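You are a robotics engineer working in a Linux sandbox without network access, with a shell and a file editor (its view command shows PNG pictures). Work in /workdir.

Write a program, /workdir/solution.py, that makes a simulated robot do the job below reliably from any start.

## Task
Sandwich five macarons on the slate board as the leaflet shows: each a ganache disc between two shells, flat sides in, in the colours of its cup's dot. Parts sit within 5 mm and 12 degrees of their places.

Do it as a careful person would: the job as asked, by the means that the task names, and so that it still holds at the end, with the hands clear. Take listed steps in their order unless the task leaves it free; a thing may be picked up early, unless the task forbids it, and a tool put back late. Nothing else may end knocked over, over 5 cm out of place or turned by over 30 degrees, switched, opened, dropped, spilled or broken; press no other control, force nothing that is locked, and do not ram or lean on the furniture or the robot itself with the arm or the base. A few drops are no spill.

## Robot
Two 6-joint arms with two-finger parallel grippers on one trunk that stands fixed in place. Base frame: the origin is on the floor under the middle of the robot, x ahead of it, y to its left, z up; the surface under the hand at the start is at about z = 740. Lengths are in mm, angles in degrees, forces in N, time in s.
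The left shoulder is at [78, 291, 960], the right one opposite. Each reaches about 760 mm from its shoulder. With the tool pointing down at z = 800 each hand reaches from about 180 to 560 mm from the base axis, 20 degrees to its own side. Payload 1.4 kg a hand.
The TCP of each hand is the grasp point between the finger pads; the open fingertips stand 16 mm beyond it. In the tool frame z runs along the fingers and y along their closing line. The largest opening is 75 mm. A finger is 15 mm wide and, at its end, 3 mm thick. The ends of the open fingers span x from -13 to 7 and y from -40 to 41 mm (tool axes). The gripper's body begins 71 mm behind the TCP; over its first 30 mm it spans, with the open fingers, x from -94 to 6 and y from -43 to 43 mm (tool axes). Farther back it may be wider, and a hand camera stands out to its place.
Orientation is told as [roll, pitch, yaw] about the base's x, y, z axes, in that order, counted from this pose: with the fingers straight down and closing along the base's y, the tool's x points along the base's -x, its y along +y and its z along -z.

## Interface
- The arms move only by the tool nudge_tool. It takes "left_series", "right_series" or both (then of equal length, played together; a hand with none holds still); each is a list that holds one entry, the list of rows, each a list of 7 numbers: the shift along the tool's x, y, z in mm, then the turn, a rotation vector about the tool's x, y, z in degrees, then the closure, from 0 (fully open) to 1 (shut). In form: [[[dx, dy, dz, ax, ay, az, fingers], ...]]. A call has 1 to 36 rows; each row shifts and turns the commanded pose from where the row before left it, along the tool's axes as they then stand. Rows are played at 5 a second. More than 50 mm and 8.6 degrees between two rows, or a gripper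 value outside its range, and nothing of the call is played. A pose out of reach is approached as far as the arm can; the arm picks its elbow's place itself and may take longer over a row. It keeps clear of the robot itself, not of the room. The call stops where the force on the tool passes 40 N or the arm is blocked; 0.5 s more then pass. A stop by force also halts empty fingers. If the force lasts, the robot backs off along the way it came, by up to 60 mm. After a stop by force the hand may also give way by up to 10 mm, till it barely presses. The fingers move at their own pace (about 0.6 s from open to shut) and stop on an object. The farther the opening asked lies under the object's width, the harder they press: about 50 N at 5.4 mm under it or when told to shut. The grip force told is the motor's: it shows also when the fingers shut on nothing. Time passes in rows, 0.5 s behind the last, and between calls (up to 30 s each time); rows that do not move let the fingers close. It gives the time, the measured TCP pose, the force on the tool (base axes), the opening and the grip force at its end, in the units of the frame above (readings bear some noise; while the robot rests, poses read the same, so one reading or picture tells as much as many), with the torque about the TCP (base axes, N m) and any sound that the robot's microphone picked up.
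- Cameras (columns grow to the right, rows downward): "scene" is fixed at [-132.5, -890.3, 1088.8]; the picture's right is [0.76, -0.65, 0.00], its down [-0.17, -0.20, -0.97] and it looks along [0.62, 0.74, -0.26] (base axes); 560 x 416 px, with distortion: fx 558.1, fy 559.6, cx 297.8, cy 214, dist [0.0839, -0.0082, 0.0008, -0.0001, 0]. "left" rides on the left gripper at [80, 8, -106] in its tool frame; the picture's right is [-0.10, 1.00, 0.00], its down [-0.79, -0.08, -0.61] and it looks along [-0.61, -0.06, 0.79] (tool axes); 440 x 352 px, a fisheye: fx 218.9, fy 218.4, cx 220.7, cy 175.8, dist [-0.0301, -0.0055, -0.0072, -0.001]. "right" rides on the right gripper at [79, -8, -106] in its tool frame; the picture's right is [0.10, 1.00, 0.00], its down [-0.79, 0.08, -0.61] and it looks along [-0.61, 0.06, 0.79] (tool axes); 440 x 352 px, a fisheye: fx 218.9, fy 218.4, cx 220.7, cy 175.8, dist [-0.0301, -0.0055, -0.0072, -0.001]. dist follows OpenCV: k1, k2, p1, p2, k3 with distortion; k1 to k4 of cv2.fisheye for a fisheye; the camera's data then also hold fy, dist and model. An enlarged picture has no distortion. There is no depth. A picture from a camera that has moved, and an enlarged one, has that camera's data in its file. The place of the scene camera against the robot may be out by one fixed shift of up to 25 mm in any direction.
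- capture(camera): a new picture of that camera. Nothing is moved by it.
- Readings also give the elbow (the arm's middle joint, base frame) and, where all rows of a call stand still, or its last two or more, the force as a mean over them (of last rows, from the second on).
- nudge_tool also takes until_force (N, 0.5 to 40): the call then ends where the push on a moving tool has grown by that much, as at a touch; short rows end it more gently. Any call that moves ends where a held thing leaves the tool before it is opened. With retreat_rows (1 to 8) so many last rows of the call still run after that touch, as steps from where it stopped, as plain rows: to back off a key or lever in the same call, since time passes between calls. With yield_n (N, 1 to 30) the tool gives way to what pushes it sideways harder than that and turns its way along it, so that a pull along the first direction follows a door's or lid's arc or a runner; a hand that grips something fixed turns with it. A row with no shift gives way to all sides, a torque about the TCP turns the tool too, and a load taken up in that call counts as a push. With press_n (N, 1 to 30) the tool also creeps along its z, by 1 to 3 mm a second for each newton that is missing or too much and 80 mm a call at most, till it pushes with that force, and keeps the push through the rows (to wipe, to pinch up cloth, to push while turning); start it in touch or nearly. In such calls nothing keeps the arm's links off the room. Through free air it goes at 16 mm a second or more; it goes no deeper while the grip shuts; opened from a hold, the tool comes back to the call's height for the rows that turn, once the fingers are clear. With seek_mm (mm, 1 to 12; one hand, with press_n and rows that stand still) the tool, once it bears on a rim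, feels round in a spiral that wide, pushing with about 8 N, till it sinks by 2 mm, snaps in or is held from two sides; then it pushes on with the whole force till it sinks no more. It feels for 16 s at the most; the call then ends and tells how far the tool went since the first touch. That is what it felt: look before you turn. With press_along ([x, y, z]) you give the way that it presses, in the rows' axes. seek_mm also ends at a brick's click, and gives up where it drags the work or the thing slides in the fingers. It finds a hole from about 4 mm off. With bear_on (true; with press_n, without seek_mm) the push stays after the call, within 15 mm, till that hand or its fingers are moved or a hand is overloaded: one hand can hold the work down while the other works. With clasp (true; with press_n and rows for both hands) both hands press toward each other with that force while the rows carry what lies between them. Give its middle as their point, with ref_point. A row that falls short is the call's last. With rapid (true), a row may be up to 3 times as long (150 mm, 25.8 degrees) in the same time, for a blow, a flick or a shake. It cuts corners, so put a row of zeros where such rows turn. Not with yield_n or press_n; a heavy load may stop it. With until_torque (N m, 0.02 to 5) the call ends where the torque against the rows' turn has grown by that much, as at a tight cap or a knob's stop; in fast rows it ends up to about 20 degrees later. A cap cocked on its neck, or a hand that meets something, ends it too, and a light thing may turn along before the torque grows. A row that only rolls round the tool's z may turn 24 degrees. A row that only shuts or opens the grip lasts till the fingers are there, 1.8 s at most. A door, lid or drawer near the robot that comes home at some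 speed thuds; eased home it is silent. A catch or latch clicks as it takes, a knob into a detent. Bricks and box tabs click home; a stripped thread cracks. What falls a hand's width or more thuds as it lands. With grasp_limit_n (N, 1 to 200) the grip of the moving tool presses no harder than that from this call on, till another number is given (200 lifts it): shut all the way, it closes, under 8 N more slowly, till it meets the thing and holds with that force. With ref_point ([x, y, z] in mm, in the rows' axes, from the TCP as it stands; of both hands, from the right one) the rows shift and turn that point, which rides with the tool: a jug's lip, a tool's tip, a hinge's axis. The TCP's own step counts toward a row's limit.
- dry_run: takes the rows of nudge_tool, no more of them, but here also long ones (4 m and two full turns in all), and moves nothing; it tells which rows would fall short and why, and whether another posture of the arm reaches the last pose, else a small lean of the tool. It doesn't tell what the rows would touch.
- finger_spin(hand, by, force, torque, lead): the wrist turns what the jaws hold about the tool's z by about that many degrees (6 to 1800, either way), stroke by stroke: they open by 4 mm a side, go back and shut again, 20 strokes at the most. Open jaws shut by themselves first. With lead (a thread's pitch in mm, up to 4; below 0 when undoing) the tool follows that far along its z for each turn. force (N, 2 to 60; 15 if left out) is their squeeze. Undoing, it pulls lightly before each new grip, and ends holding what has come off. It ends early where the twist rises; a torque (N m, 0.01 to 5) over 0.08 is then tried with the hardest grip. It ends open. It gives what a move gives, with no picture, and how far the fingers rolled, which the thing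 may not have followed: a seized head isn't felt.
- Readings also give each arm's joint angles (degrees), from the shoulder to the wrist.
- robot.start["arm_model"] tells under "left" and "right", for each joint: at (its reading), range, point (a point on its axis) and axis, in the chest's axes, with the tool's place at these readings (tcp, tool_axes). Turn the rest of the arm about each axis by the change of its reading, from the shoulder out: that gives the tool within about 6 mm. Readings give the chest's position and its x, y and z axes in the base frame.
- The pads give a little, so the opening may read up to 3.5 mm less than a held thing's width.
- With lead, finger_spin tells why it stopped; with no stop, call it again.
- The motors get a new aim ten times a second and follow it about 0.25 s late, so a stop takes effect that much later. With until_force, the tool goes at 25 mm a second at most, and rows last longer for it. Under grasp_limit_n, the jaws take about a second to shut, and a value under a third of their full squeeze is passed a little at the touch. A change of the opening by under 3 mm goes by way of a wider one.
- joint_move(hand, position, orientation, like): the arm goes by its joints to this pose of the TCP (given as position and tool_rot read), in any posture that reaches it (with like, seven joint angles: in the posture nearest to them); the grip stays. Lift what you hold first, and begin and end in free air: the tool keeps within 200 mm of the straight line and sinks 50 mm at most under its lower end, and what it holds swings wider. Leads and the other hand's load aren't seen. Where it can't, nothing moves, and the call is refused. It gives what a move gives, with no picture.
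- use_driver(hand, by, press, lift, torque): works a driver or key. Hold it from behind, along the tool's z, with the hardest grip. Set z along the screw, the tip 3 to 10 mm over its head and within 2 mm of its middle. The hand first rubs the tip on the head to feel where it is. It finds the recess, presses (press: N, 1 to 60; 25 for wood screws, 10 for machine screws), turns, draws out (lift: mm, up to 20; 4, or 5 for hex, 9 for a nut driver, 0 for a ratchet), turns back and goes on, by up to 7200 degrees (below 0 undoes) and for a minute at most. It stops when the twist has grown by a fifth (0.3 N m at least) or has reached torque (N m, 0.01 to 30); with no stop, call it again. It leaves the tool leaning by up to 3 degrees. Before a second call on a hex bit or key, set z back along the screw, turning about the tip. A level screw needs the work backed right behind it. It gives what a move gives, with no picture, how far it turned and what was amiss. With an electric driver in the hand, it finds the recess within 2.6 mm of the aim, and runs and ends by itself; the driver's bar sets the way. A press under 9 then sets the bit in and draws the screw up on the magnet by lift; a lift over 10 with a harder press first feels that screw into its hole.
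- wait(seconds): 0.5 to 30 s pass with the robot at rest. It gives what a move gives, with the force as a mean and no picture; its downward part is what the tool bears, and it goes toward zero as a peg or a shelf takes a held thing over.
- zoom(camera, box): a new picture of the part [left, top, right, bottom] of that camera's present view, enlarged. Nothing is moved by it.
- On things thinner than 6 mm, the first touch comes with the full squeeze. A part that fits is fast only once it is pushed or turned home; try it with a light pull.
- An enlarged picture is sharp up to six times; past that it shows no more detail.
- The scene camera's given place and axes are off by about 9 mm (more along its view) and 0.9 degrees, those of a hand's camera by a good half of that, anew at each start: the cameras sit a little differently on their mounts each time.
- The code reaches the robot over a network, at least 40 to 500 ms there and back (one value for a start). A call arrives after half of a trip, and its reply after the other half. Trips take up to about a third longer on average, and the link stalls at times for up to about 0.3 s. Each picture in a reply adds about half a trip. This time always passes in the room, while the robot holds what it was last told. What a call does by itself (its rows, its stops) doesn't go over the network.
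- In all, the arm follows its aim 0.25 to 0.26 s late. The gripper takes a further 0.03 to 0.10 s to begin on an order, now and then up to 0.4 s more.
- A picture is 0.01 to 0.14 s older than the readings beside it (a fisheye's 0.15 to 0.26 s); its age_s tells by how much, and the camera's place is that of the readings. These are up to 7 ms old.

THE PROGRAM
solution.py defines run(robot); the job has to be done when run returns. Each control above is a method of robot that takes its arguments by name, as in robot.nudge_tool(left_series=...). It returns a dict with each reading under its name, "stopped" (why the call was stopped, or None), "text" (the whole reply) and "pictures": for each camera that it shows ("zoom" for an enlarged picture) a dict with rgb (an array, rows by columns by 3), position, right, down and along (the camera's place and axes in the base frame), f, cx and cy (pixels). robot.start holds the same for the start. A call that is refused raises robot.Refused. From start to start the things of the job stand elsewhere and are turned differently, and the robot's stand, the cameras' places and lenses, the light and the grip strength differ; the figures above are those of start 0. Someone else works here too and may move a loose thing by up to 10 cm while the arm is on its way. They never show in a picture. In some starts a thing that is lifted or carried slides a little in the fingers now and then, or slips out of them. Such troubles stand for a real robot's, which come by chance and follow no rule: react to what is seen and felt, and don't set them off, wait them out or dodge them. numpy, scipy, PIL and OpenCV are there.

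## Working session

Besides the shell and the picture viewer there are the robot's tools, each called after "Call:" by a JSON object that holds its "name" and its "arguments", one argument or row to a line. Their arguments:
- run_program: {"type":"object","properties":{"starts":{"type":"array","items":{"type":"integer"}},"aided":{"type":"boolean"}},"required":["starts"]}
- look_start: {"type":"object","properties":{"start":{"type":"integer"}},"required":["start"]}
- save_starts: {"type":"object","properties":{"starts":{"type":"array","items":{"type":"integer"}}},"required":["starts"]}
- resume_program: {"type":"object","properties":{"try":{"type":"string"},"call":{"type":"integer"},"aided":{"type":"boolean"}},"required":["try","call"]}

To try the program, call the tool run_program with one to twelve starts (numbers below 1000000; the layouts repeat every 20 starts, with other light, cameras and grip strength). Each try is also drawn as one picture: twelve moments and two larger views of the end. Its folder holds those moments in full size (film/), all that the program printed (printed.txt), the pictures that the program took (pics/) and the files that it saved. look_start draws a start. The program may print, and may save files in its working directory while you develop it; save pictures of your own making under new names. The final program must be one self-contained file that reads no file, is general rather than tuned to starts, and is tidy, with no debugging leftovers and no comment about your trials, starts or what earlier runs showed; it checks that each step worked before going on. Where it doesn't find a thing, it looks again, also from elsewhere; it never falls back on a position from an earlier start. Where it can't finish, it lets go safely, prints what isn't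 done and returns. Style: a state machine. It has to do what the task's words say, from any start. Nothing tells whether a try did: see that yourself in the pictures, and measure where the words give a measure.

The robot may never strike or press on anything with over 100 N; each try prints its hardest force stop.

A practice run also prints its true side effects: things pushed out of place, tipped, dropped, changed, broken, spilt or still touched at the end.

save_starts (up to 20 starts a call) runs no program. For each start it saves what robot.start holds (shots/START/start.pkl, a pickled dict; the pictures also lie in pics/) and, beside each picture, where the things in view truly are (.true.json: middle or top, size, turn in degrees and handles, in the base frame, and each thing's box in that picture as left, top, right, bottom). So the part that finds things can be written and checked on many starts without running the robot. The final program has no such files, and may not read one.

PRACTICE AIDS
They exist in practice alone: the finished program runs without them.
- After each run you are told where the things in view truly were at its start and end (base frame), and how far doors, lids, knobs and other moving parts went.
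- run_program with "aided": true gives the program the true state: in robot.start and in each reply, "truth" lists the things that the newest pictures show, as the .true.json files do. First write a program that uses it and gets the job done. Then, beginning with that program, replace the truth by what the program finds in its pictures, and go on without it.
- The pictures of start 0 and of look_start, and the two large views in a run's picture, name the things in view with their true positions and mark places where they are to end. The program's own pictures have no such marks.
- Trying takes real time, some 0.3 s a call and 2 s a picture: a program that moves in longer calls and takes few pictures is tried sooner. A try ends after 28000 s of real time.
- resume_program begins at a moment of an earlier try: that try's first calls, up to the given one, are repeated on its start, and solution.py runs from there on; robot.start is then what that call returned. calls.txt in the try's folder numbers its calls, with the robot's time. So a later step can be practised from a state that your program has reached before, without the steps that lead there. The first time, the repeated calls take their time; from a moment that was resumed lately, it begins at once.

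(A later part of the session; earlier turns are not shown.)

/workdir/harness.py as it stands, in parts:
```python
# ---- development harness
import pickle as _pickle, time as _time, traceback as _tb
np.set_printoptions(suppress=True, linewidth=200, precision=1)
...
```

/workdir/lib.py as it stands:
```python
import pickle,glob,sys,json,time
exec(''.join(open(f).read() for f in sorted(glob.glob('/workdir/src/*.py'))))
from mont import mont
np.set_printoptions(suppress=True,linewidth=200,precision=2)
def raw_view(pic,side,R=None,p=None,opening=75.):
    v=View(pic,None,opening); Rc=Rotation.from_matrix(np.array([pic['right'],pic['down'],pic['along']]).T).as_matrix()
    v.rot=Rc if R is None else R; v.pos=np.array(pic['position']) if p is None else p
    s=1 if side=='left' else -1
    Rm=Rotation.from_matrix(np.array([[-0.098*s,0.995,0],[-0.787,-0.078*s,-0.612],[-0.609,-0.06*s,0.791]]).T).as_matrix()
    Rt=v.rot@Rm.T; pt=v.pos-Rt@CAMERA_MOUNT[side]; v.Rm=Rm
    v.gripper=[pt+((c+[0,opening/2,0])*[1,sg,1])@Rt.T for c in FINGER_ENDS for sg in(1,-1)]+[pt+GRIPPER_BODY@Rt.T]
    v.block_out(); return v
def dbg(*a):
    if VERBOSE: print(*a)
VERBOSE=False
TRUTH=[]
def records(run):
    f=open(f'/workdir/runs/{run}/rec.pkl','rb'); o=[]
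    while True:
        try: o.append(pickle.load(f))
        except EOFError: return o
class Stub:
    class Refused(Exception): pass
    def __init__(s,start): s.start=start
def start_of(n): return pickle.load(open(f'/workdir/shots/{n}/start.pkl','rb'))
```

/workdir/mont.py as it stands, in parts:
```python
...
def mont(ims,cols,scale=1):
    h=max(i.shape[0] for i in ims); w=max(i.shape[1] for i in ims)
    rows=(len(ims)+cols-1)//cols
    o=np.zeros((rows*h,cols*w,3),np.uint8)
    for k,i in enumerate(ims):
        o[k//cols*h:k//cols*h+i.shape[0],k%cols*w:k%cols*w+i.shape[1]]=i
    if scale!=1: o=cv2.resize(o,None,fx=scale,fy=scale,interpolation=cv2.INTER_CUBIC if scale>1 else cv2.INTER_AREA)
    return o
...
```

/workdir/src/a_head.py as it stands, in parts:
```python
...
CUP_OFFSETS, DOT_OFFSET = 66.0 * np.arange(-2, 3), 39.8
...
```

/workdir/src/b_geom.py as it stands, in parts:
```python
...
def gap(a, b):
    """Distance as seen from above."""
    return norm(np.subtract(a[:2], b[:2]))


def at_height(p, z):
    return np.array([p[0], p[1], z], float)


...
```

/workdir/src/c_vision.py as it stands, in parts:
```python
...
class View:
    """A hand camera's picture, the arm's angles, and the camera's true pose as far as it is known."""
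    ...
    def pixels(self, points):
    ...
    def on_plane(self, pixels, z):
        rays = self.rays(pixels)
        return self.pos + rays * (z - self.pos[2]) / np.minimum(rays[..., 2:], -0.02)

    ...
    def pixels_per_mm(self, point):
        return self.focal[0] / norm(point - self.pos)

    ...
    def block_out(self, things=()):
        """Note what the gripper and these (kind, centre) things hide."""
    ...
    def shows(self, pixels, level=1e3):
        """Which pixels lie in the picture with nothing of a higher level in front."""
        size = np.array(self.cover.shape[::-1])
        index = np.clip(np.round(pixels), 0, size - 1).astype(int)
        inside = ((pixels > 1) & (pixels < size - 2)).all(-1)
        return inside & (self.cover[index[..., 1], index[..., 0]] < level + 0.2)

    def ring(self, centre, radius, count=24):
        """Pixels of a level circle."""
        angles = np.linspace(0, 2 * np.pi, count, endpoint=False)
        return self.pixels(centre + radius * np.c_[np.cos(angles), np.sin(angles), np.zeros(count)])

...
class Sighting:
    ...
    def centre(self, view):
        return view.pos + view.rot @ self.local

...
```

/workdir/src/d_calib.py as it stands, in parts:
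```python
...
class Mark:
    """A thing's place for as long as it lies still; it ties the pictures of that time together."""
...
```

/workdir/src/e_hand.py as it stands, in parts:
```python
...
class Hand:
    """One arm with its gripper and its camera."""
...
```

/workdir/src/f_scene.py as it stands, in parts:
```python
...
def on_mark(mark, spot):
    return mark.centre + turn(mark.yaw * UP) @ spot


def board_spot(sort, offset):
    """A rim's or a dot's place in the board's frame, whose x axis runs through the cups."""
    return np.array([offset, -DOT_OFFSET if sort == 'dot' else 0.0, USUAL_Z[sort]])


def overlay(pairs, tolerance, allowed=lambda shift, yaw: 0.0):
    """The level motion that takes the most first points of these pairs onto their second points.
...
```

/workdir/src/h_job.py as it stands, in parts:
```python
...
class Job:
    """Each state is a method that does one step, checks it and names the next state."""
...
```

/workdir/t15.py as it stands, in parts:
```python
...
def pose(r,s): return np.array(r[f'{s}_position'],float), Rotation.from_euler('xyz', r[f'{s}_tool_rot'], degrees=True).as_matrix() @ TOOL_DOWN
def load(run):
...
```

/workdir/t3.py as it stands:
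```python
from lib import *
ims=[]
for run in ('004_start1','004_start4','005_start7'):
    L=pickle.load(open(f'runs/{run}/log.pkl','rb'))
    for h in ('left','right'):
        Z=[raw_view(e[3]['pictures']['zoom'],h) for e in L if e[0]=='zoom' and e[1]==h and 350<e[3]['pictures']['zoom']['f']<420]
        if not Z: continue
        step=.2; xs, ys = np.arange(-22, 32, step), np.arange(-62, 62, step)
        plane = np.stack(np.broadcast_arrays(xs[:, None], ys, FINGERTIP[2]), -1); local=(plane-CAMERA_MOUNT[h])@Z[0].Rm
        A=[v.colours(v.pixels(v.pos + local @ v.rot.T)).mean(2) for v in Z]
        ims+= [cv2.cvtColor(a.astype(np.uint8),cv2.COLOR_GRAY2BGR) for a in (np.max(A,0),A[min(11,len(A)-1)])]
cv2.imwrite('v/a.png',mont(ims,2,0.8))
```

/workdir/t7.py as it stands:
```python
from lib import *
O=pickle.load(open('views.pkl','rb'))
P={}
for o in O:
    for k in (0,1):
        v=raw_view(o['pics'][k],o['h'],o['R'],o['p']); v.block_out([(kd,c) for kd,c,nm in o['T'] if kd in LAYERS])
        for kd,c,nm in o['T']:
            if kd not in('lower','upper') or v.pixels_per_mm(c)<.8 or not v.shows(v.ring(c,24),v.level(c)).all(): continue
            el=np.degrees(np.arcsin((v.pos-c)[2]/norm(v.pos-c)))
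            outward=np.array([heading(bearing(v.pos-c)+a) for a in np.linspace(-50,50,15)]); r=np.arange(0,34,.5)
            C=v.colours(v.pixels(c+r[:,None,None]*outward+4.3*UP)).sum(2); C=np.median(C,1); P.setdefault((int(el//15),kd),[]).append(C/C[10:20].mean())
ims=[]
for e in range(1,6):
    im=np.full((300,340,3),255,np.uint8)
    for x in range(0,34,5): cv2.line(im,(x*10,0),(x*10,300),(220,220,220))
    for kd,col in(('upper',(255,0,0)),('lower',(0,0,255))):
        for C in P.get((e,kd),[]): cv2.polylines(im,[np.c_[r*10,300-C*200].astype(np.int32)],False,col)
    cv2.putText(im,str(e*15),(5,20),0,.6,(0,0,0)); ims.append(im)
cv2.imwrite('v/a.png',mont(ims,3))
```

```bash
cd /workdir && ls runs/009_start6/pics | head -5; cat mont.py; grep -n -A14 'APPROACH purple' runs/009_start6/log.txt | head -40 | cut -c1-200; grep -E 'find' runs/009_start13/log.txt runs/009_start8/log.txt | cut -c1-100; python3 - <<'E'
import sys; sys.path.insert(0,'/workdir')
from lib import *
R=records('009_start13'); print(R[198][2]['text'][:1500]); print(R[0][2]['arm_model']['left'])
E
```

```text
000_left.json
000_left.png
000_right.json
000_right.png
000_scene.json
import sys,cv2,numpy as np
def mont(ims,cols,scale=1):
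    h=max(i.shape[0] for i in ims); w=max(i.shape[1] for i in ims)
    rows=(len(ims)+cols-1)//cols
    o=np.zeros((rows*h,cols*w,3),np.uint8)
    for k,i in enumerate(ims):
        o[k//cols*h:k//cols*h+i.shape[0],k%cols*w:k%cols*w+i.shape[1]]=i
    if scale!=1: o=cv2.resize(o,None,fx=scale,fy=scale,interpolation=cv2.INTER_CUBIC if scale>1 else cv2.INTER_AREA)
    return o
if __name__=='__main__':
    out=sys.argv[1]; cols=int(sys.argv[2]); sc=float(sys.argv[3])
    cv2.imwrite(out,mont([cv2.imread(f) for f in sys.argv[4:]],cols,sc))
147:== APPROACH purple lower shell
148- move l 16 {} t 117.7 F [-2.3, 0.6, 0.4] w 53.6 0.0  
149-   to [454.5  95.7 805. ] 3 15 miss [-2.2  1.   3.4] [-0.6 -0.1 -0.1]
150- pic 72 zoom left
151-  obs ['green lower shell', 'purple lower shell', 'brown lower shell', 'green upper shell', 'purple upper shell'] 0 5 drift [-0.  -0.  -0.1 -0.1 -0.7  0.1] z [-1.1 -0.7 -1.1  0.3  0.2]
152- move l 6 {} t 120.0 F [0.4, 0.2, 1.8] w 53.6 0.1  
153-   to [454.6  95.7 757.8] 3 15 miss [-0.9  0.6 -0.8] [ 0.   0.5 -0.2]
154- pic 74 zoom left
155-  obs ['green lower shell', 'brown lower shell', 'green upper shell', 'purple upper shell'] 0 4 drift [-0.  -0.  -0.  -0.2 -0.2  0.2] z [-0.4 -0.6 -2.  -0.8]
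156- move l 5 {} t 122.1 F [1.1, -0.3, -1.7] w 53.6 0.1  
157-   to [453.9  96.7 805. ] 3 15 miss [ 0.3  0.3 -3.8] [ 0.1 -0.1  0. ]
158-== SEARCH purple lower shell
159- move l 3 {} t 123.5 F [-0.3, 0.9, -1.4] w 74.5 0.2  
160-   to [454.2  97.  835. ] 3 15 miss [0.2 0.2 1.7] [-0.1 -0.2  0. ]
161- pic 77 capture left
--
165:== APPROACH purple lower shell
166- move l 2 {} t 126.3 F [1.1, -0.2, 0.3] w 55.6 0.0  
167-   to [454.6  95.7 805. ] 3 15 miss [-2.7  2.   3.8] [ 0.2  0.4 -0.1]
168- pic 79 zoom left
169-  obs ['green lower shell', 'purple lower shell', 'brown lower shell', 'green upper shell', 'purple upper shell'] 0 5 drift [ 0.   0.1 -0.  -0.4 -0.  -0.2] z [-0.8 -0.5 -0.8 -0.6  0.1]
170- move l 5 {} t 128.4 F [-0.3, -0.3, -0.2] w 54.2 0.0  
171-   to [454.5  95.7 757.8] 3 15 miss [ 1.9 -0.5 -0.5] [ 0.2  0.1 -0.2]
172- move l 2 {} t 129.5 F [2.6, -1.2, -0.5] w 54.2 0.1  
173-   to [454.5  95.7 757.8] 3 15 miss [-2.3  1.8 -5.3] [ 0.1  0.2 -0.2]
174- move l 2 {} t 130.7 F [1.2, 0.7, -1.7] w 54.2 0.0  
175-   to [454.5  95.7 757.8] 3 15 miss [ 1.7 -1.4  0.4] [-0.2 -0.3  0.4]
176- move l 2 {} t 131.8 F [2.1, -0.8, -0.7] w 54.2 0.1  
177-   to [454.5  95.7 757.8] 3 15 miss [ 0.5 -0.7  0.8] [-0.2 -0.2  0.4]
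178- pic 84 zoom left
179-  obs ['green lower shell', 'brown lower shell', 'green upper shell', 'purple upper shell'] 0 4 drift [ 0.   0.1  0.1 -0.2  0.9 -0.4] z [ 0.7 -0.4 -0.   0.3]
--
189:== APPROACH purple lower shell
190- move l 2 {} t 137.4 F [-1.0, 1.0, 0.8] w 63.4 0.1  
191-   to [454.5  95.7 805. ] 3 15 miss [-1.7 -1.1  5.6] [0.1 0.  0.2]
192- pic 89 zoom left
193-  obs ['green lower shell', 'purple lower shell', 'brown lower shell', 'green upper shell', 'purple upper shell'] 0 5 drift [ 0.1 -0.   0.   0.2  0.4  0.6] z [-1.6 -0.4 -2.8 -0.2  0.2]
194- move l 6 {} t 139.7 F [0.4, 0.3, 0.9] w 54.4 0.1  
195-   to [454.3  95.7 757.7] 3 15 miss [2.  1.6 1.4] [-0.  -0.3  0.5]
196- move l 2 {} t 140.8 F [0.4, -0.7, 1.0] w 54.4 0.0  
runs/009_start13/log.txt:  find green lower shell [416.3 202.5   0. ] 0.25 0.54
runs/009_start13/log.txt:  find yellow lower shell [219.  217.2   0. ] 0.77 0.84
runs/009_start13/log.txt:  find purple lower shell [353.4 272.7   0. ] 0.73 1.00
runs/009_start13/log.txt:  find brown lower shell [482.4 197.7   0. ] 0.68 0.57
runs/009_start13/log.txt:  find blue lower shell [284.9 212.    0. ] 0.64 0.89
runs/009_start13/log.txt:  find chocolate ganache [ 422.7 -494.6    0. ] 1.38 1.00
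runs/009_start13/log.txt:  find mango ganache [ 358.9 -423.3    0. ] 1.80 1.00
runs/009_start13/log.txt:  find vanilla ganache [ 356.3 -491.9    0. ] 1.03 1.00
runs/009_start13/log.txt:  find caramel ganache [ 493.1 -432.1    0. ] 1.08 1.00
runs/009_start13/log.txt:  find raspberry ganache [ 426.1 -427.6    0. ] 1.29 1.00
runs/009_start13/log.txt:  find green upper shell [418.3 285.4   0. ] 0.74 -0.34
runs/009_start13/log.txt:  find yellow upper shell [224.1 280.2   0. ] 1.08 0.00
runs/009_start13/log.txt:  find purple upper shell [350.5 207.6   0. ] 2.06 0.68
runs/009_start13/log.txt:  find brown upper shell [483.7 263.8   0. ] 0.70 -0.10
runs/009_start13/log.txt:  find blue upper shell [288.6 277.9   0. ] 2.34 0.72
runs/009_start8/log.txt:  find green lower shell [475.5 143.1   0. ] 0.74 0.83
runs/009_start8/log.txt:  find yellow lower shell [273.6 166.3   0. ] 0.93 0.53
runs/009_start8/log.txt:  find purple lower shell [408.  151.5   0. ] 0.43 0.52
runs/009_start8/log.txt:  find brown lower shell [541.5 134.9   0. ] 0.63 1.00
runs/009_start8/log.txt:  find blue lower shell [347.6 225.8   0. ] 0.91 0.65
runs/009_start8/log.txt:  find chocolate ganache [ 305.8 -547.6    0. ] 1.02 0.62
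runs/009_start8/log.txt:  find mango ganache [ 235.4 -492.9    0. ] 3.14 0.00
runs/009_start8/log.txt:  find vanilla ganache [ 237.  -548.6    0. ] 1.11 0.00
runs/009_start8/log.txt:  find caramel ganache [ 373.9 -479.     0. ] 1.40 0.75
runs/009_start8/log.txt:  find raspberry ganache [ 304.6 -479.6    0. ] 1.29 0.00
runs/009_start8/log.txt:  find green upper shell [481.1 210.9   0. ] 0.81 -0.39
runs/009_start8/log.txt:  find yellow upper shell [280.7 231.9   0. ] 0.63 -0.09
runs/009_start8/log.txt:  find purple upper shell [414.  218.1   0. ] 1.38 0.35
runs/009_start8/log.txt:  find brown upper shell [549.3 203.7   0. ] 1.28 0.23
runs/009_start8/log.txt:  find blue upper shell [340.9 159.3   0. ] 1.92 0.62
runs/009_start8/log.txt:  find blue lower shell [275.9 161.7   0. ] 1.55 0.00
runs/009_start8/log.txt:  find brown lower shell [543.5 132.    0. ] 3.51 -1.00
clock: 309.2
left_position: [210.5, 333.7, 886.2]
left_tool_rot: [-0.8, 3.0, 9.1]
left_wrist_force: [0.0, -0.3, 0.7]
left_ft_torque: [-0.02, 0.0, 0.01]
left_grip_width: 53.3
left_grasp_force: 0.2
left_joint angles: [-12.4, -9.2, 0.0, 135.5, 56.7, 89.3, -3.3]
left_elbow: [38.1, 294.8, 1221.0]
left hand out of reach, approached as far as the arm can: row 10 (row 10: the arm would meet the robot's body; short by 32.0 mm and 7.0 degrees)
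right_position: [278.7, -438.8, 982.7]
right_tool_rot: [1.6, 0.2, -36.7]
right_wrist_force: [0.0, 0.9, -0.6]
right_ft_torque: [0.02, -0.12, -0.03]
right_grip_width: 50.0
right_grasp_force: 0.1
right_joint angles: [-33.9, 6.8, 0.0, 96.8, 76.5, 88.4, 2.8]
right_elbow: [103.1, -329.0, 1222.0]
left joints allow a turn about the tool's z of: [120.0, -130.0]
chest position: [0.1, 0.0, 960.0]
chest axes: [[1.0, 0.0, 0.0], [0.0, 1.0, 0.0], [0.0, 0.0, 1.0]]
{'at': [-24.91, 12.65, 0.0, 95.56, 71.49, 90.49, -24.48], 'range': [[-148.0, 173.0], [-88.0, 118.0], [0.0, 0.0], [2.0, 175.0], [-88.0, 88.0], [2.0, 178.0], [-118.0, 118.0]], 'point': [[60.0, 300.0, -40.9], [78.2, 308.4, 0.0], [78.2, 308.4, 0.0], [130.6, 332.8, 257.6], [358.7, 438.7, 238.0], [394.8, 455.5, 164.2], [359.1, 439.2, 128.7]], 'axis': [[0.0, 0.0, -1.0], [-0.4212, 0.907, 0.0], [0.0, 0.0, 0.0], [-0.4212, 0.907, 0.0], [-0.4212, 0.907, 0.0], [0.907, 0.4212, 0.0052], [-0.0011, -0.0099, 1.0]], 'slides': [False, False, False, False, False, False, False], 'tcp': [315.2, 440.2, -2.3], 'tool_axes': [[-1.0, -0.0074, -0.0012], [-0.0075, 0.9999, 0.0099], [0.0011, 0.0099, -1.0]]}
```

```bash
cd /workdir && ls runs/009_start6/pics | sed -n '6,200p' | grep png | tr '\n' ' '; python3 - <<'E'
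import sys; sys.path.insert(0,'/workdir')
from lib import *
R=records('009_start6'); print(R[74][2]['truth']); print({k:v for k,v in R[74][2]['pictures']['zoom'].items() if k!='rgb'}, R[74][2]['pictures']['zoom']['rgb'].shape)
ims=[R[i][2]['pictures']['zoom']['rgb'][...,::-1] for i in (72,74)]
zs=[i for i,r in enumerate(R) if r[0]=='zoom' and 40<i<72]; print(zs)
ims+=[R[i][2]['pictures']['zoom']['rgb'][...,::-1] for i in zs]
cv2.imwrite('v/a.png',mont(ims,3,0.95))
E
```

```text
000_scene.png 004_right.png 005_zoom.png 007_right.png 010_right.png 011_zoom.png 013_right.png 016_right.png 017_zoom.png 019_right.png 022_right.png 024_right.png 027_right.png 028_zoom.png 032_left.png 033_zoom.png 035_left.png 036_zoom.png 039_left.png 040_zoom.png 042_left.png 044_left.png 046_zoom.png 048_left.png 051_zoom.png 055_zoom.png 068_zoom.png 072_zoom.png 081_zoom.png 084_zoom.png 087_zoom.png 089_zoom.png 092_left.png 095_zoom.png 100_zoom.png 104_left.png 106_zoom.png 111_zoom.png 114_left.png 116_zoom.png 120_zoom.png 123_left.png 125_zoom.png 129_zoom.png 132_left.png 134_zoom.png 137_zoom.png 140_left.png 142_zoom.png 144_zoom.png [{'name': 'slate board', 'centre': [322.0, -170.0, 749.0], 'size': [336.0, 86.0, 19.0], 'yaw': 106.0, 'tilt': 0, 'foot_top_z': [740.0, 759.0]}, {'name': 'green shell', 'centre': [547.0, 89.0, 749.0], 'size': [41.0, 41.0, 10.0], 'yaw': 94.0, 'tilt': 180, 'foot_top_z': [744.0, 754.0]}, {'name': 'chocolate ganache disc', 'centre': [421.0, -598.0, 748.0], 'size': [38.0, 38.0, 8.0], 'yaw': -91.0, 'tilt': 0, 'foot_top_z': [744.0, 752.0]}, {'name': 'green shell', 'centre': [543.0, 156.0, 749.0], 'size': [41.0, 41.0, 10.0], 'yaw': -86.0, 'tilt': 0, 'foot_top_z': [744.0, 754.0]}, {'name': 'yellow shell', 'centre': [347.0, 75.0, 749.0], 'size': [41.0, 41.0, 10.0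], 'yaw': 94.0, 'tilt': 180, 'foot_top_z': [744.0, 754.0]}, {'name': 'mango ganache disc', 'centre': [356.0, -530.0, 748.0], 'size': [38.0, 38.0, 8.0], 'yaw': -91.0, 'tilt': 0, 'foot_top_z': [744.0, 752.0]}, {'name': 'yellow shell', 'centre': [342.0, 143.0, 749.0], 'size': [41.0, 41.0, 10.0], 'yaw': -86.0, 'tilt': 0, 'foot_top_z': [744.0, 754.0]}, {'name': 'purple shell', 'centre': [481.0, 84.0, 749.0], 'size': [41.0, 41.0, 10.0], 'yaw': 94.0, 'tilt': 180, 'foot_top_z': [744.0, 754.0]}, {'name': 'vanilla ganache disc', 'centre': [354.0, -596.0, 748.0], 'size': [38.0, 38.0, 8.0], 'yaw': -91.0, 'tilt': 0, 'foot_top_z': [744.0, 752.0]}, {'name': 'purple shell', 'centre': [476.0, 152.0, 749.0], 'size': [41.0, 41.0, 10.0], 'yaw': -86.0, 'tilt': 0, 'foot_top_z': [744.0, 754.0]}, {'name': 'brown shell', 'centre': [614.0, 93.0, 749.0], 'size': [41.0, 41.0, 10.0], 'yaw': 94.0, 'tilt': 180, 'foot_top_z': [744.0, 754.0]}, {'name': 'caramel ganache disc', 'centre': [486.0, -523.0, 748.0], 'size': [38.0, 38.0, 8.0], 'yaw': 11.0, 'tilt': 0, 'foot_top_z': [744.0, 752.0]}, {'name': 'brown shell', 'centre': [610.0, 161.0, 749.0], 'size': [41.0, 41.0, 10.0], 'yaw': -86.0, 'tilt': 0, 'foot_top_z': [744.0, 754.0]}, {'name': 'blue shell', 'centre': [274.0, -47.0, 759.0], 'size': [41.0, 41.0, 10.0], 'yaw': 52.0, 'tilt': 179, 'foot_top_z': [754.0, 765.0]}, {'name': 'raspberry ganache disc', 'centre': [429.0, -523.0, 748.0], 'size': [38.0, 38.0, 8.0], 'yaw': 90.0, 'tilt': 0, 'foot_top_z': [744.0, 752.0]}, {'name': 'blue shell', 'centre': [409.0, 147.0, 749.0], 'size': [41.0, 41.0, 10.0], 'yaw': -86.0, 'tilt': 0, 'foot_top_z': [744.0, 754.0]}]
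{'position': array([375.5,  85.3, 857.4]), 'right': array([0.04, 1.  , 0.04]), 'down': array([ 0.61, -0.06,  0.79]), 'along': array([ 0.79, -0.01, -0.61]), 'f': 355.0, 'cx': 221.6, 'cy': 259.9, 'age_s': 0.228} (440, 440, 3)
[42, 46, 56, 60, 67, 70]
```

View /workdir/v/a.png

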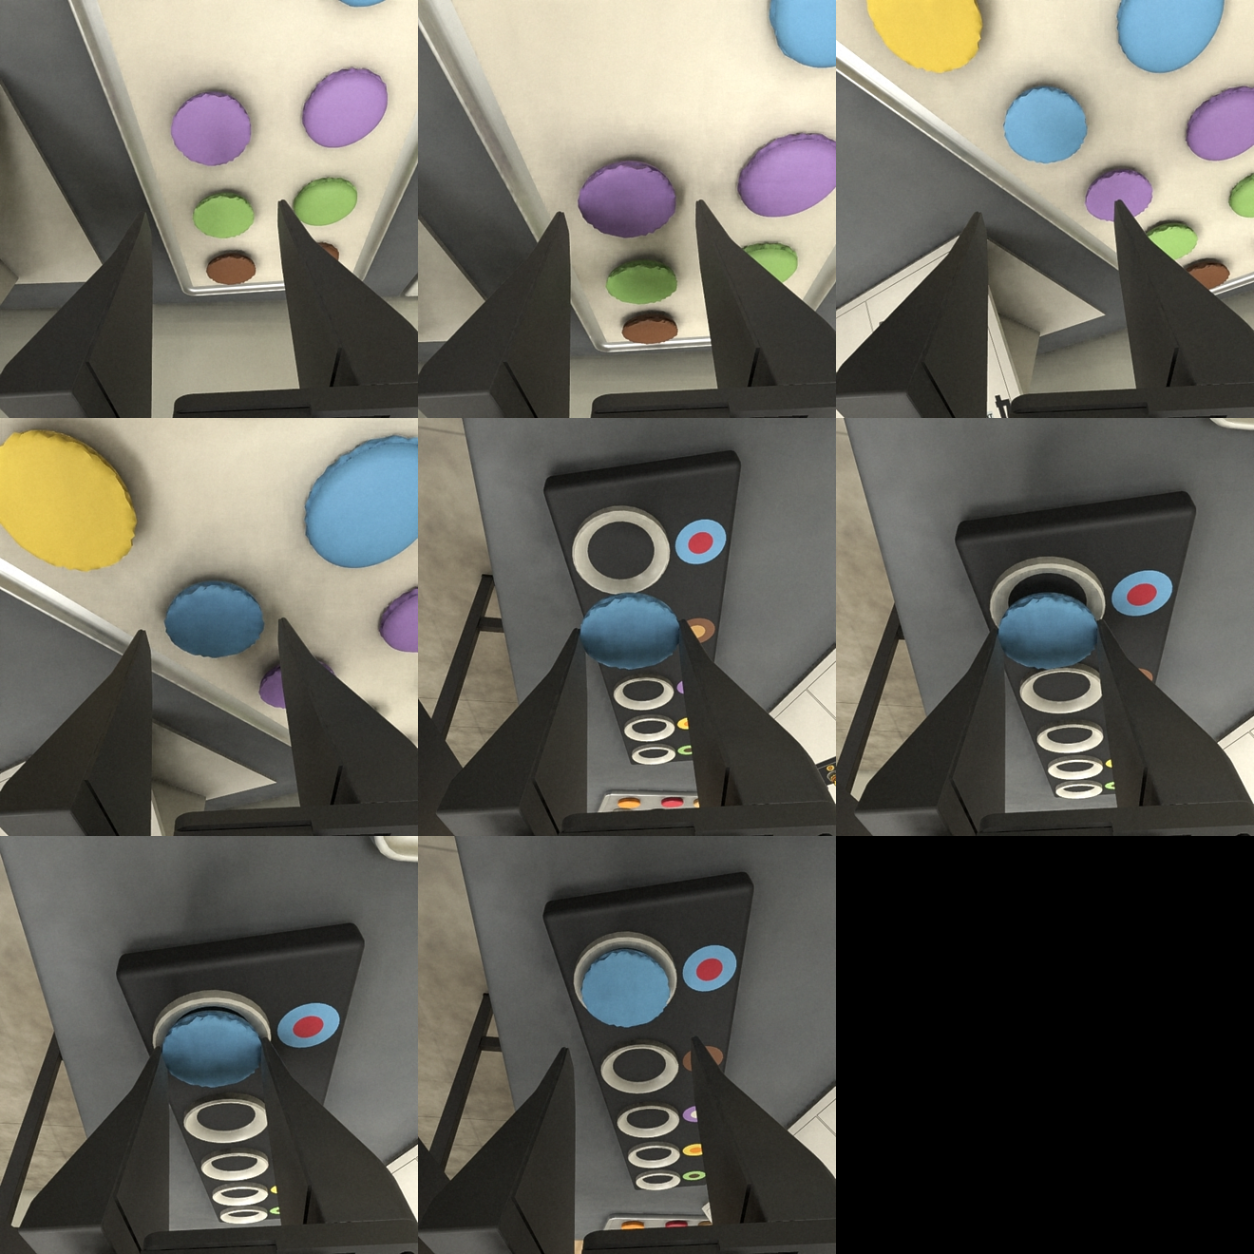

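```bash
cd /workdir && cat t5.py | head -50; echo ------; cat t8.py | head -40; echo -----; cat t11.py; ls runs/009_start6/pics | head -12; head -c 600 runs/009_start6/pics/087_zoom.json; nproc
```

```text
from lib import *
O=pickle.load(open('views.pkl','rb')); rng=np.random.default_rng(0)
rows=[];t0=time.time();n=0
for o in O:
    for k in (0,1):
        v=raw_view(o['pics'][k],o['h'],o['R'],o['p']); v.block_out([(kd,c) for kd,c,nm in o['T'] if kd in LAYERS])
        for kd,c,nm in o['T']:
            if not v.shows(v.pixels(c),v.level(c)): continue
            s=fit_outline(v,kd,c+np.r_[rng.normal(0,1.5,2),0]); n+=1
            if s is None: rows.append((k,kd,nm,0,0,*[np.nan]*7,v.pixels_per_mm(c),np.nan)); continue
            e=s.centre(v)-c; sight=(c-v.pos)/norm(c-v.pos); cc,zs=s.centre_at(v,c[2])
            w=s.weights@(v.rot.T@e)
            fl=flatness(v,cc) if kd in('upper','lower') else None
            rows.append((k,kd,nm,s.share,s.agreement,e@sight,norm(e-(e@sight)*sight),gap(cc,c),zs,norm(w),np.nan if fl is None else fl,np.degrees(np.arcsin(-sight[2])),v.pixels_per_mm(c),0))
print((time.time()-t0)/n)
for k in (0,1):
    for kd in ('lower','upper','ganache','dot','rim'):
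        A=np.array([r[3:] for r in rows if r[0]==k and r[1]==kd],float)
        for lo,hi in ((0,.7),(.7,1.1),(1.1,1.7),(1.7,9)):
            B=A[(A[:,9]>lo)&(A[:,9]<=hi)]
            if len(B)<3: continue
            G=B[(B[:,0]>.55)&(B[:,1]>.7)]
            if len(G)<2: print(k,kd,lo,len(B),'none');continue
            print(k,kd.ljust(7),lo,len(B),len(G),'along %.1f±%.1f lat %.2f/%.1f xy %.2f/%.1f w %.1f/%.1f'%(np.median(G[:,2]),G[:,2].std(),np.median(G[:,3]),G[:,3].max(),np.median(G[:,4]),G[:,4].max(),np.median(G[:,6]),G[:,6].max()),'flat',np.nanpercentile(G[:,7],[0,10,50,90,100]) if kd in('lower','upper') else '')
for nm in sorted({r[2] for r in rows}):
    A=np.array([r[3:] for r in rows if r[2]==nm and r[-2]>1.1],float); G=A[(A[:,0]>.55)&(A[:,1]>.7)]
    print(nm,len(A),len(G),'along %.1f±%.1f'%(np.median(G[:,2]),G[:,2].std()))
------
from lib import *
O=pickle.load(open('views.pkl','rb'))
VV=[]
for o in O:
    for k in (0,1):
        v=raw_view(o['pics'][k],o['h'],o['R'],o['p']); v.middle+=.5; v.block_out([(kd,c) for kd,c,nm in o['T'] if kd in LAYERS]); VV.append((v,o,k))
def ev(kind,sel=lambda n:True):
    rng=np.random.default_rng(0);R=[]
    for v,o,k in VV:
        for kd,c,nm in o['T']:
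            if kd!=kind or not sel(nm) or v.pixels_per_mm(c)<.7 or not v.shows(v.pixels(c),v.level(c)): continue
            s=fit_outline(v,kd,c+np.r_[rng.normal(0,1.5,2),0])
            if s is None or s.share<.55 or s.agreement<.7: continue
            e=s.centre(v)-c; d=norm(c-v.pos); sight=(c-v.pos)/d; cc=s.centre_at(v,c[2])[0]
            R.append((k,v.pixels_per_mm(c),100*e@sight/d,np.degrees(np.arcsin(-sight[2])),(cc-c)@heading(bearing(sight)),flatness(v,cc)))
    return np.array(R)
def rep(R):
    return ' | '.join('%d: %.1f±%.1f f%.1f'%(len(B),np.median(B[:,2]),B[:,2].std(),np.median(B[:,4])) for k in(0,1) for lo,hi in((0,35),(35,55),(55,90)) for B in [R[(R[:,0]==k)&(R[:,3]>lo)&(R[:,3]<=hi)]] if len(B)>1)
for prof in ([(5,19.9),(3.3,20.5)],[(5,20.2),(3.5,20.5)],[(5,19.6),(3,20.5)],[(5,20.0),(2.8,20.4)]):
    FACES['lower']=lathe(prof); R=ev('lower'); print(prof,rep(R))
print(np.percentile(R[R[:,5]!=0,5],[0,5,10,50]))
R=ev('upper'); print('upper',rep(R)); print(np.percentile(R[R[:,5]!=0,5],[100,95,90,50]))
print('gan',rep(ev('ganache',lambda n:'van' not in n))); print('van',rep(ev('ganache',lambda n:'van' in n)))
print('dot',rep(ev('dot'))); print('rim',rep(ev('rim')))
-----
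from lib import *
import lib; lib.VERBOSE=True
def load(run):
    R=records(run); rob=Stub(R[0][2]); H={s:Hand(rob,s) for s in('right','left')}; V={s:[] for s in H}; Z={s:[] for s in H}; T={}
    for n,kw,r in R[1:]:
        if n in('capture','zoom'):
            s=kw['camera']; rob.zoom=rob.capture=lambda **k:r
            (Z if n=='zoom' else V)[s].append(H[s].look(n=='zoom'))
            for t in r.get('truth',[]): T[t['name'],t['tilt']>90]=t
    return H,V,Z,T
if __name__=='__main__':
  ims=[]
  for run in sys.argv[1:]:
    H,V,Z,T=load(run); t0=time.time(); print(run)
    for s,h in H.items():
        h.model.survey=V[s]; h.model.fingertips=None
        f=find_fingertips(Z[s],h.model.mount_pos,h.model.mount_rot)
        if f is not None: h.model.fingertips=f[None]
    for slack in(.3,.2,.15):
        things=gather(V['right']+V['left'],slack)
        for h in H.values():
            h.model.solve()
            for v in h.model.survey: v.block_out()
        if slack<.2: print(slack,{k:[len(f) for f in things.values() if f[0][1].sort==k] for k in('disc','dot','rim')},round(time.time()-t0,1))
    P=[(m.centre,np.array(t['centre'],float)) for m,f in things.items() if f[0][1].sort=='disc' for t in T.values() if gap(m.centre,t['centre'])<70 and t['size'][0]<50]
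    mo,fits=overlay(P,8)
    L=find_leaflet(V['right']); find_leaflet(V['right'][3:6]); print('true frame',on_mark(mo,L.centre),L.yaw+mo.yaw,[t['centre'] for t in T.values() if 'slate' in t['name']],max(t['centre'][0] for t in T.values() if 'shell' in t['name']),max(t['centre'][0] for t in T.values() if 'disc' in t['name']))
    for v in V['right'][1:6]+V['left'][1:3]:
        im=v.rgb[...,::-1].astype(np.uint8).copy()
        for b in find_blobs(v): cv2.polylines(im,[v.ring(b.centre,b.width/2).astype(np.int32)],True,dict(disc=(0,0,255),dot=(255,0,255),rim=(0,255,0))[b.sort])
        cv2.polylines(im,[v.pixels([on_mark(L,[0,y,740]) for y in np.linspace(-210,210,20)]).astype(np.int32)],False,(255,0,0))
        ims.append(im)
  cv2.imwrite('v/a.png',mont(ims,7,.62))
000_left.json
000_left.png
000_right.json
000_right.png
000_scene.json
000_scene.png
004_right.json
004_right.png
005_zoom.json
005_zoom.png
007_right.json
007_right.png
{"position": [373.3, 86.4, 908.7], "right": [0.0426, 0.9986, 0.0313], "down": [0.6021, -0.0506, 0.7969], "along": [0.7973, -0.0151, -0.6033], "f": 355.0, "cx": 221.6, "cy": 259.9, "age_s": 0.217}2
```

```bash
cd /workdir && mkdir -p ds old && cp -r src old/src009 && cat > replay.py <<'E'
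# replays a recorded run with the code that made it, and stores its views with what was known and true
from lib import *
import lib
class Replay:
    class Refused(Exception): pass
    def __init__(s,R): s.R=R; s.start=R[0][2]; s.n=0
    def __getattr__(s,name):
        def call(**kw):
            s.n+=1; assert s.R[s.n][0]==name,(s.n,name,s.R[s.n][0]); return s.R[s.n][2]
        return call
for run in sys.argv[1:]:
    R=records(run); rob=Replay(R); job=Job(rob); out=[]
    look=Hand.look
    def spy(h,close_up=False):
        v=look(h,close_up); sc=job.scene
        out.append(dict(n=rob.n,view=v,side=h.side,truth=R[rob.n][2].get('truth'),caller=[f.name for f in __import__('traceback').extract_stack()][-3],
            parts=[(p.kind,p.name,None if p.centre is None else p.centre.copy(),p.placed) for p in sc.parts],board=sc.board and (sc.board.centre,sc.board.yaw),
            target=job.transfer and sc.parts.index(job.part),grip=job.grip,pose=h.pose()))
        return v
    Hand.look=spy
    try: job.run()
    except Exception as e: print('diverged',repr(e))
    Hand.look=look
    for o in out:
        v=o.pop('view'); o['v']=dict(v.__dict__,rgb=v.rgb.astype(np.uint8),sightings=[],cover=None)
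    pickle.dump(out,open(f'ds/{run}.pkl','wb')); print(run,len(out),rob.n,len(R))
E
(python3 replay.py 009_start0 009_start6 & python3 replay.py 009_start8 009_start13; wait)
```

```text
009_start0 73 245 246
009_start6 49 125 126
diverged AssertionError((313, 'nudge_tool', 'zoom'))
009_start8 87 313 380
Not done: the yellow macaron; the yellow lower shell could not be brought to its place.
009_start13 75 240 241
```

```bash
cd /workdir && cat > dsl.py <<'E'
from lib import *
KIND=lambda t:'ganache' if 'ganache' in t['name'] else 'lower' if t['tilt']>90 else 'upper'
def views(run):
    for o in pickle.load(open(f'/workdir/ds/{run}.pkl','rb')):
        v=View.__new__(View); v.__dict__.update(o['v']); v.rgb=v.rgb.astype(np.float32); o['view']=v; o['run']=run
        yield o
def mine(o,known=None):
    "true things in my frame, by the level motion that fits the nearby ones best"
    T=[(KIND(t),t['name'].split()[0],np.array(t['centre'])) for t in o['truth'] if t['size'][0]<50]
    known=known or o['parts']
    P=[(c,p[2]) for k,n,c in T for p in known if p[2] is not None and p[1]==n and gap(c,p[2])<40 and c[2]<790 and gap(c,o['view'].pos)<330]
    m,f=overlay(P,5)
    return [] if m is None else [(k,n,on_mark(m,c)) for k,n,c in T]
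def crop(v,c,size=120,r=30):
    p=v.pixels(c); s=size/2/(r*v.pixels_per_mm(c))
    M=np.array([[-s,0,size/2+s*p[0]],[0,-s,size/2+s*p[1]]])
    return cv2.warpAffine(v.rgb[...,::-1].astype(np.uint8),M,(size,size),flags=cv2.INTER_CUBIC),lambda q:q@M[:,:2].T+M[:,2]
def label(im,t): cv2.putText(im,t,(2,10),0,.36,(255,255,255),2); cv2.putText(im,t,(2,10),0,.36,(0,0,0),1)
RUNS=['009_start0','009_start6','009_start8','009_start13']
E
cat > t17.py <<'E'
from dsl import *
ims=[]
for run in RUNS:
    O=list(views(run)); first=next(o['parts'] for o in O if o['parts'])
    for kind in('lower','upper'):
        C=[]
        for o in O:
            v=o['view']; v.block_out()
            for k,n,c in mine(o,o['parts'] or first):
                if k==kind and c[2]<752 and v.shows(v.ring(c,21)).mean()>.9 and v.pixels_per_mm(c)>.9: C.append((np.degrees(np.arctan2(v.pos[2]-c[2],gap(v.pos,c))),v,c,n))
        C.sort(key=lambda x:x[0])
        for i in np.linspace(0,len(C)-1,10).astype(int):
            el,v,c,n=C[i]; im,_=crop(v,c,128); label(im,'%s %d %.1f %s'%(kind[0],el,v.pixels_per_mm(c),'F' if v.fisheye else 'Z')); ims.append(im)
cv2.imwrite('v/a.png',mont(ims,10))
E
python3 t17.py
```

```text
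Traceback (most recent call last):
  File "/workdir/t17.py", line 13, in <module>
    el,v,c,n=C[i]; im,_=crop(v,c,128); label(im,'%s %d %.1f %s'%(kind[0],el,v.pixels_per_mm(c),'F' if v.fisheye else 'Z')); ims.append(im)
                                                                                                      ^^^^^^^^^
ValueError: The truth value of an array with more than one element is ambiguous. Use a.any() or a.all()
```

View /workdir/v/a.png

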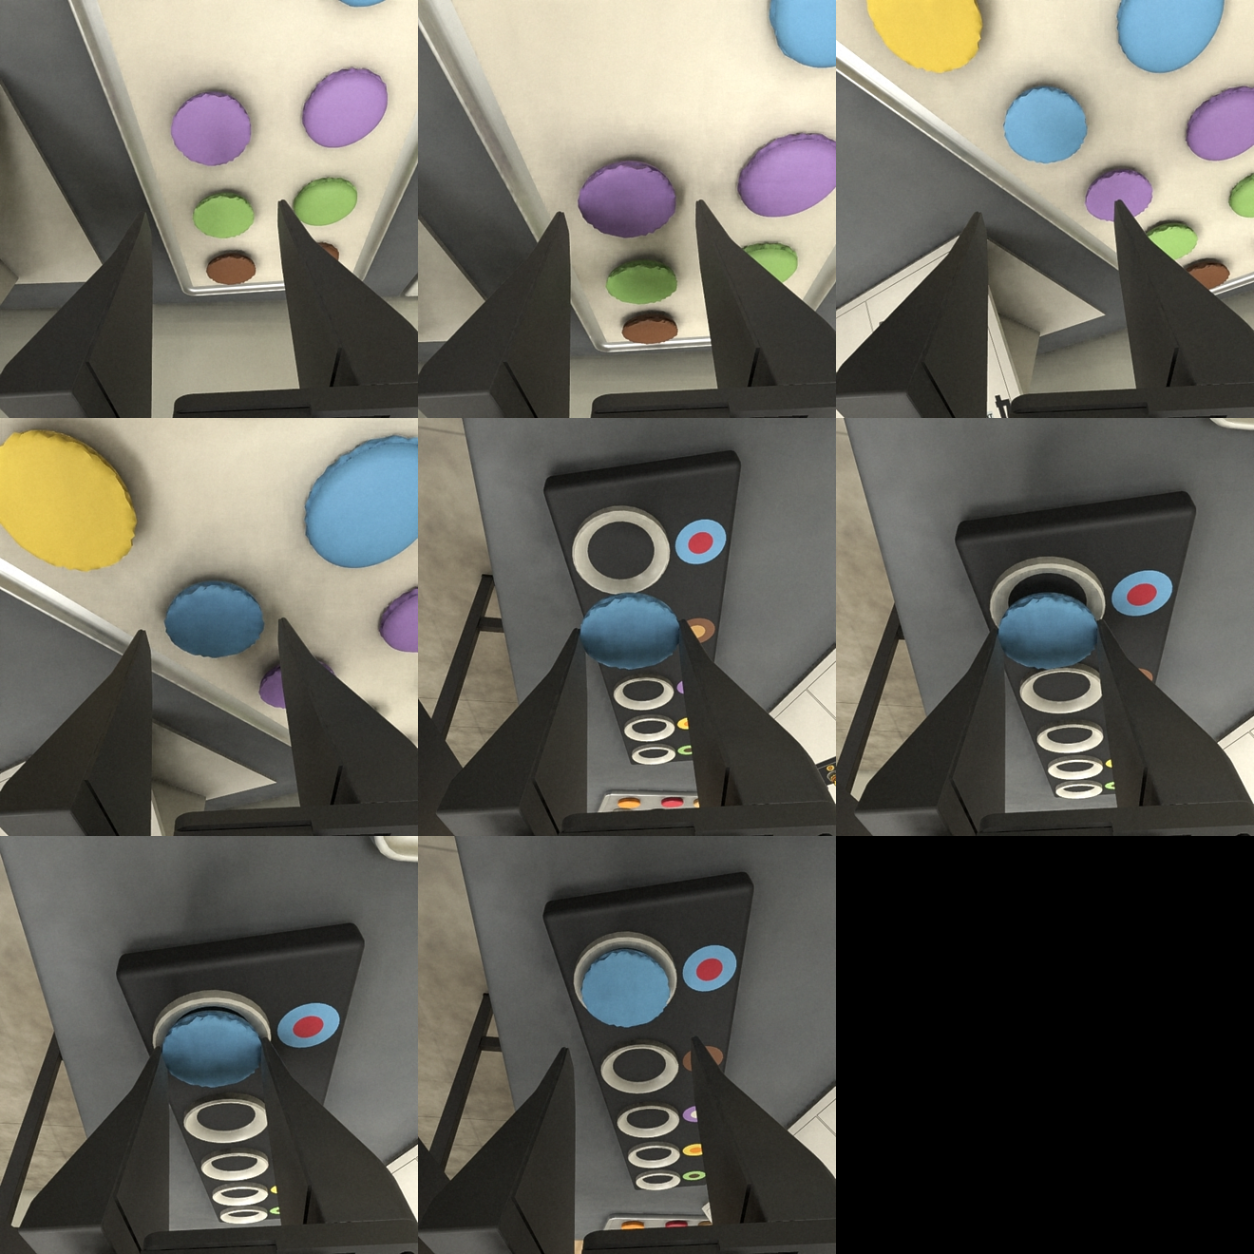

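```bash
cd /workdir && sed -i "s/'F' if v.fisheye else 'Z'/'Z' if v.fisheye is None else 'F'/" t17.py && python3 t17.py
```

```text
(no output)
```

View /workdir/v/a.png

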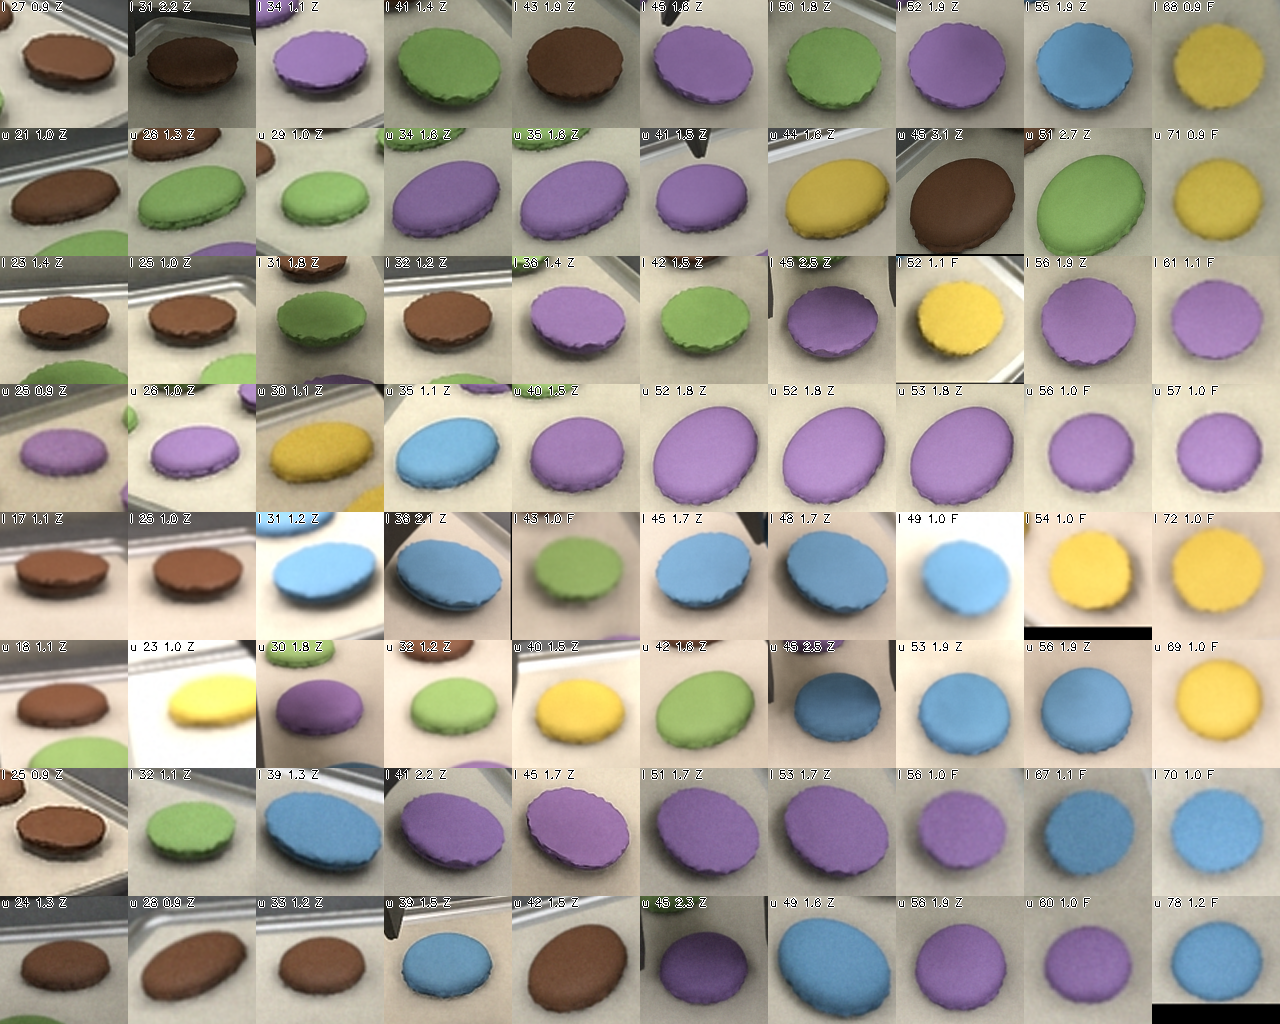

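```bash
cd /workdir && cat > dsl.py <<'E'
from lib import *
import lib
KIND=lambda t:'ganache' if 'ganache' in t['name'] else 'lower' if t['tilt']>90 else 'upper'
def views(run):
    O=pickle.load(open(f'/workdir/ds/{run}.pkl','rb')); first=next(o for o in O if o['parts'])
    for o in O:
        v=View.__new__(View); v.__dict__.update(o['v']); v.rgb=v.rgb.astype(np.float32); o['view']=v; o['run']=run
        if not o['parts']: o['parts'],o['board']=first['parts'],first['board']
        yield o
def mine(o):
    "true things in my frame, by the level motion that fits the nearby ones best"
    T=[(KIND(t),t['name'].split()[0],np.array(t['centre'])) for t in o['truth'] if t['size'][0]<50]
    P=[(c,p[2]) for k,n,c in T for p in o['parts'] if p[2] is not None and not p[3] and p[1]==n and gap(c,p[2])<40 and c[2]<752]
    for t in o['truth']:
        if 'slate' in t['name']:
            B=Mark(at_height(t['centre'],0),t['yaw']); M=Mark(*o['board'])
            for off in CUP_OFFSETS:
                for k in('rim','dot'):
                    sp=board_spot(k,off); c=on_mark(B,sp-[0,TRUE_Y,0]); P.append((c,on_mark(M,sp))); T.append((k,k,c))
    v=o['view']; at=v.on_plane(v.middle,750) if v.fisheye is None else v.pos
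    P=sorted(P,key=lambda p:gap(p[1],o['pose'][0]))[:7]
    m,f=overlay(P,4)
    return [] if m is None else [(k,n,on_mark(m,c)) for k,n,c in T]
TRUE_Y=-13.9
def crop(v,c,size=120,r=30):
    p=v.pixels(c); s=size/2/(r*v.pixels_per_mm(c))
    M=np.array([[-s,0,size/2+s*p[0]],[0,-s,size/2+s*p[1]]])
    return cv2.warpAffine(v.rgb[...,::-1].astype(np.uint8),M,(size,size),flags=cv2.INTER_CUBIC),lambda q:q@M[:,:2].T+M[:,2]
def label(im,t): cv2.putText(im,t,(2,10),0,.36,(255,255,255),2); cv2.putText(im,t,(2,10),0,.36,(0,0,0),1)
RUNS=['009_start0','009_start6','009_start8','009_start13']
E
python3 - <<'E'
import numpy as np
# where the placed lower shells sit in the true board frame
for c,yaw,P in (((382,-238),-107,[(435,-117),(414,-179),(395,-240),(376,-304),(355,-368)]),((312,-147),-71,[(283,-18),(305,-80),(325,-144),(346,-206)]),((322,-170),106,[(274,-47)])):
    a=np.radians(yaw); R=np.array([[np.cos(a),-np.sin(a)],[np.sin(a),np.cos(a)]])
    print(np.round((np.array(P)-c)@R,1).tolist())
E
grep -n "board" t4.py t3.py t6.py t7.py 2>/dev/null | head
```

```text
[[-131.2, 15.3], [-65.8, 13.4], [-1.9, 13.0], [64.9, 13.6], [132.2, 12.2]]
[[-131.4, 14.6], [-65.6, 15.2], [1.4, 13.3], [66.9, 12.9]]
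[[131.5, 12.2]]
```

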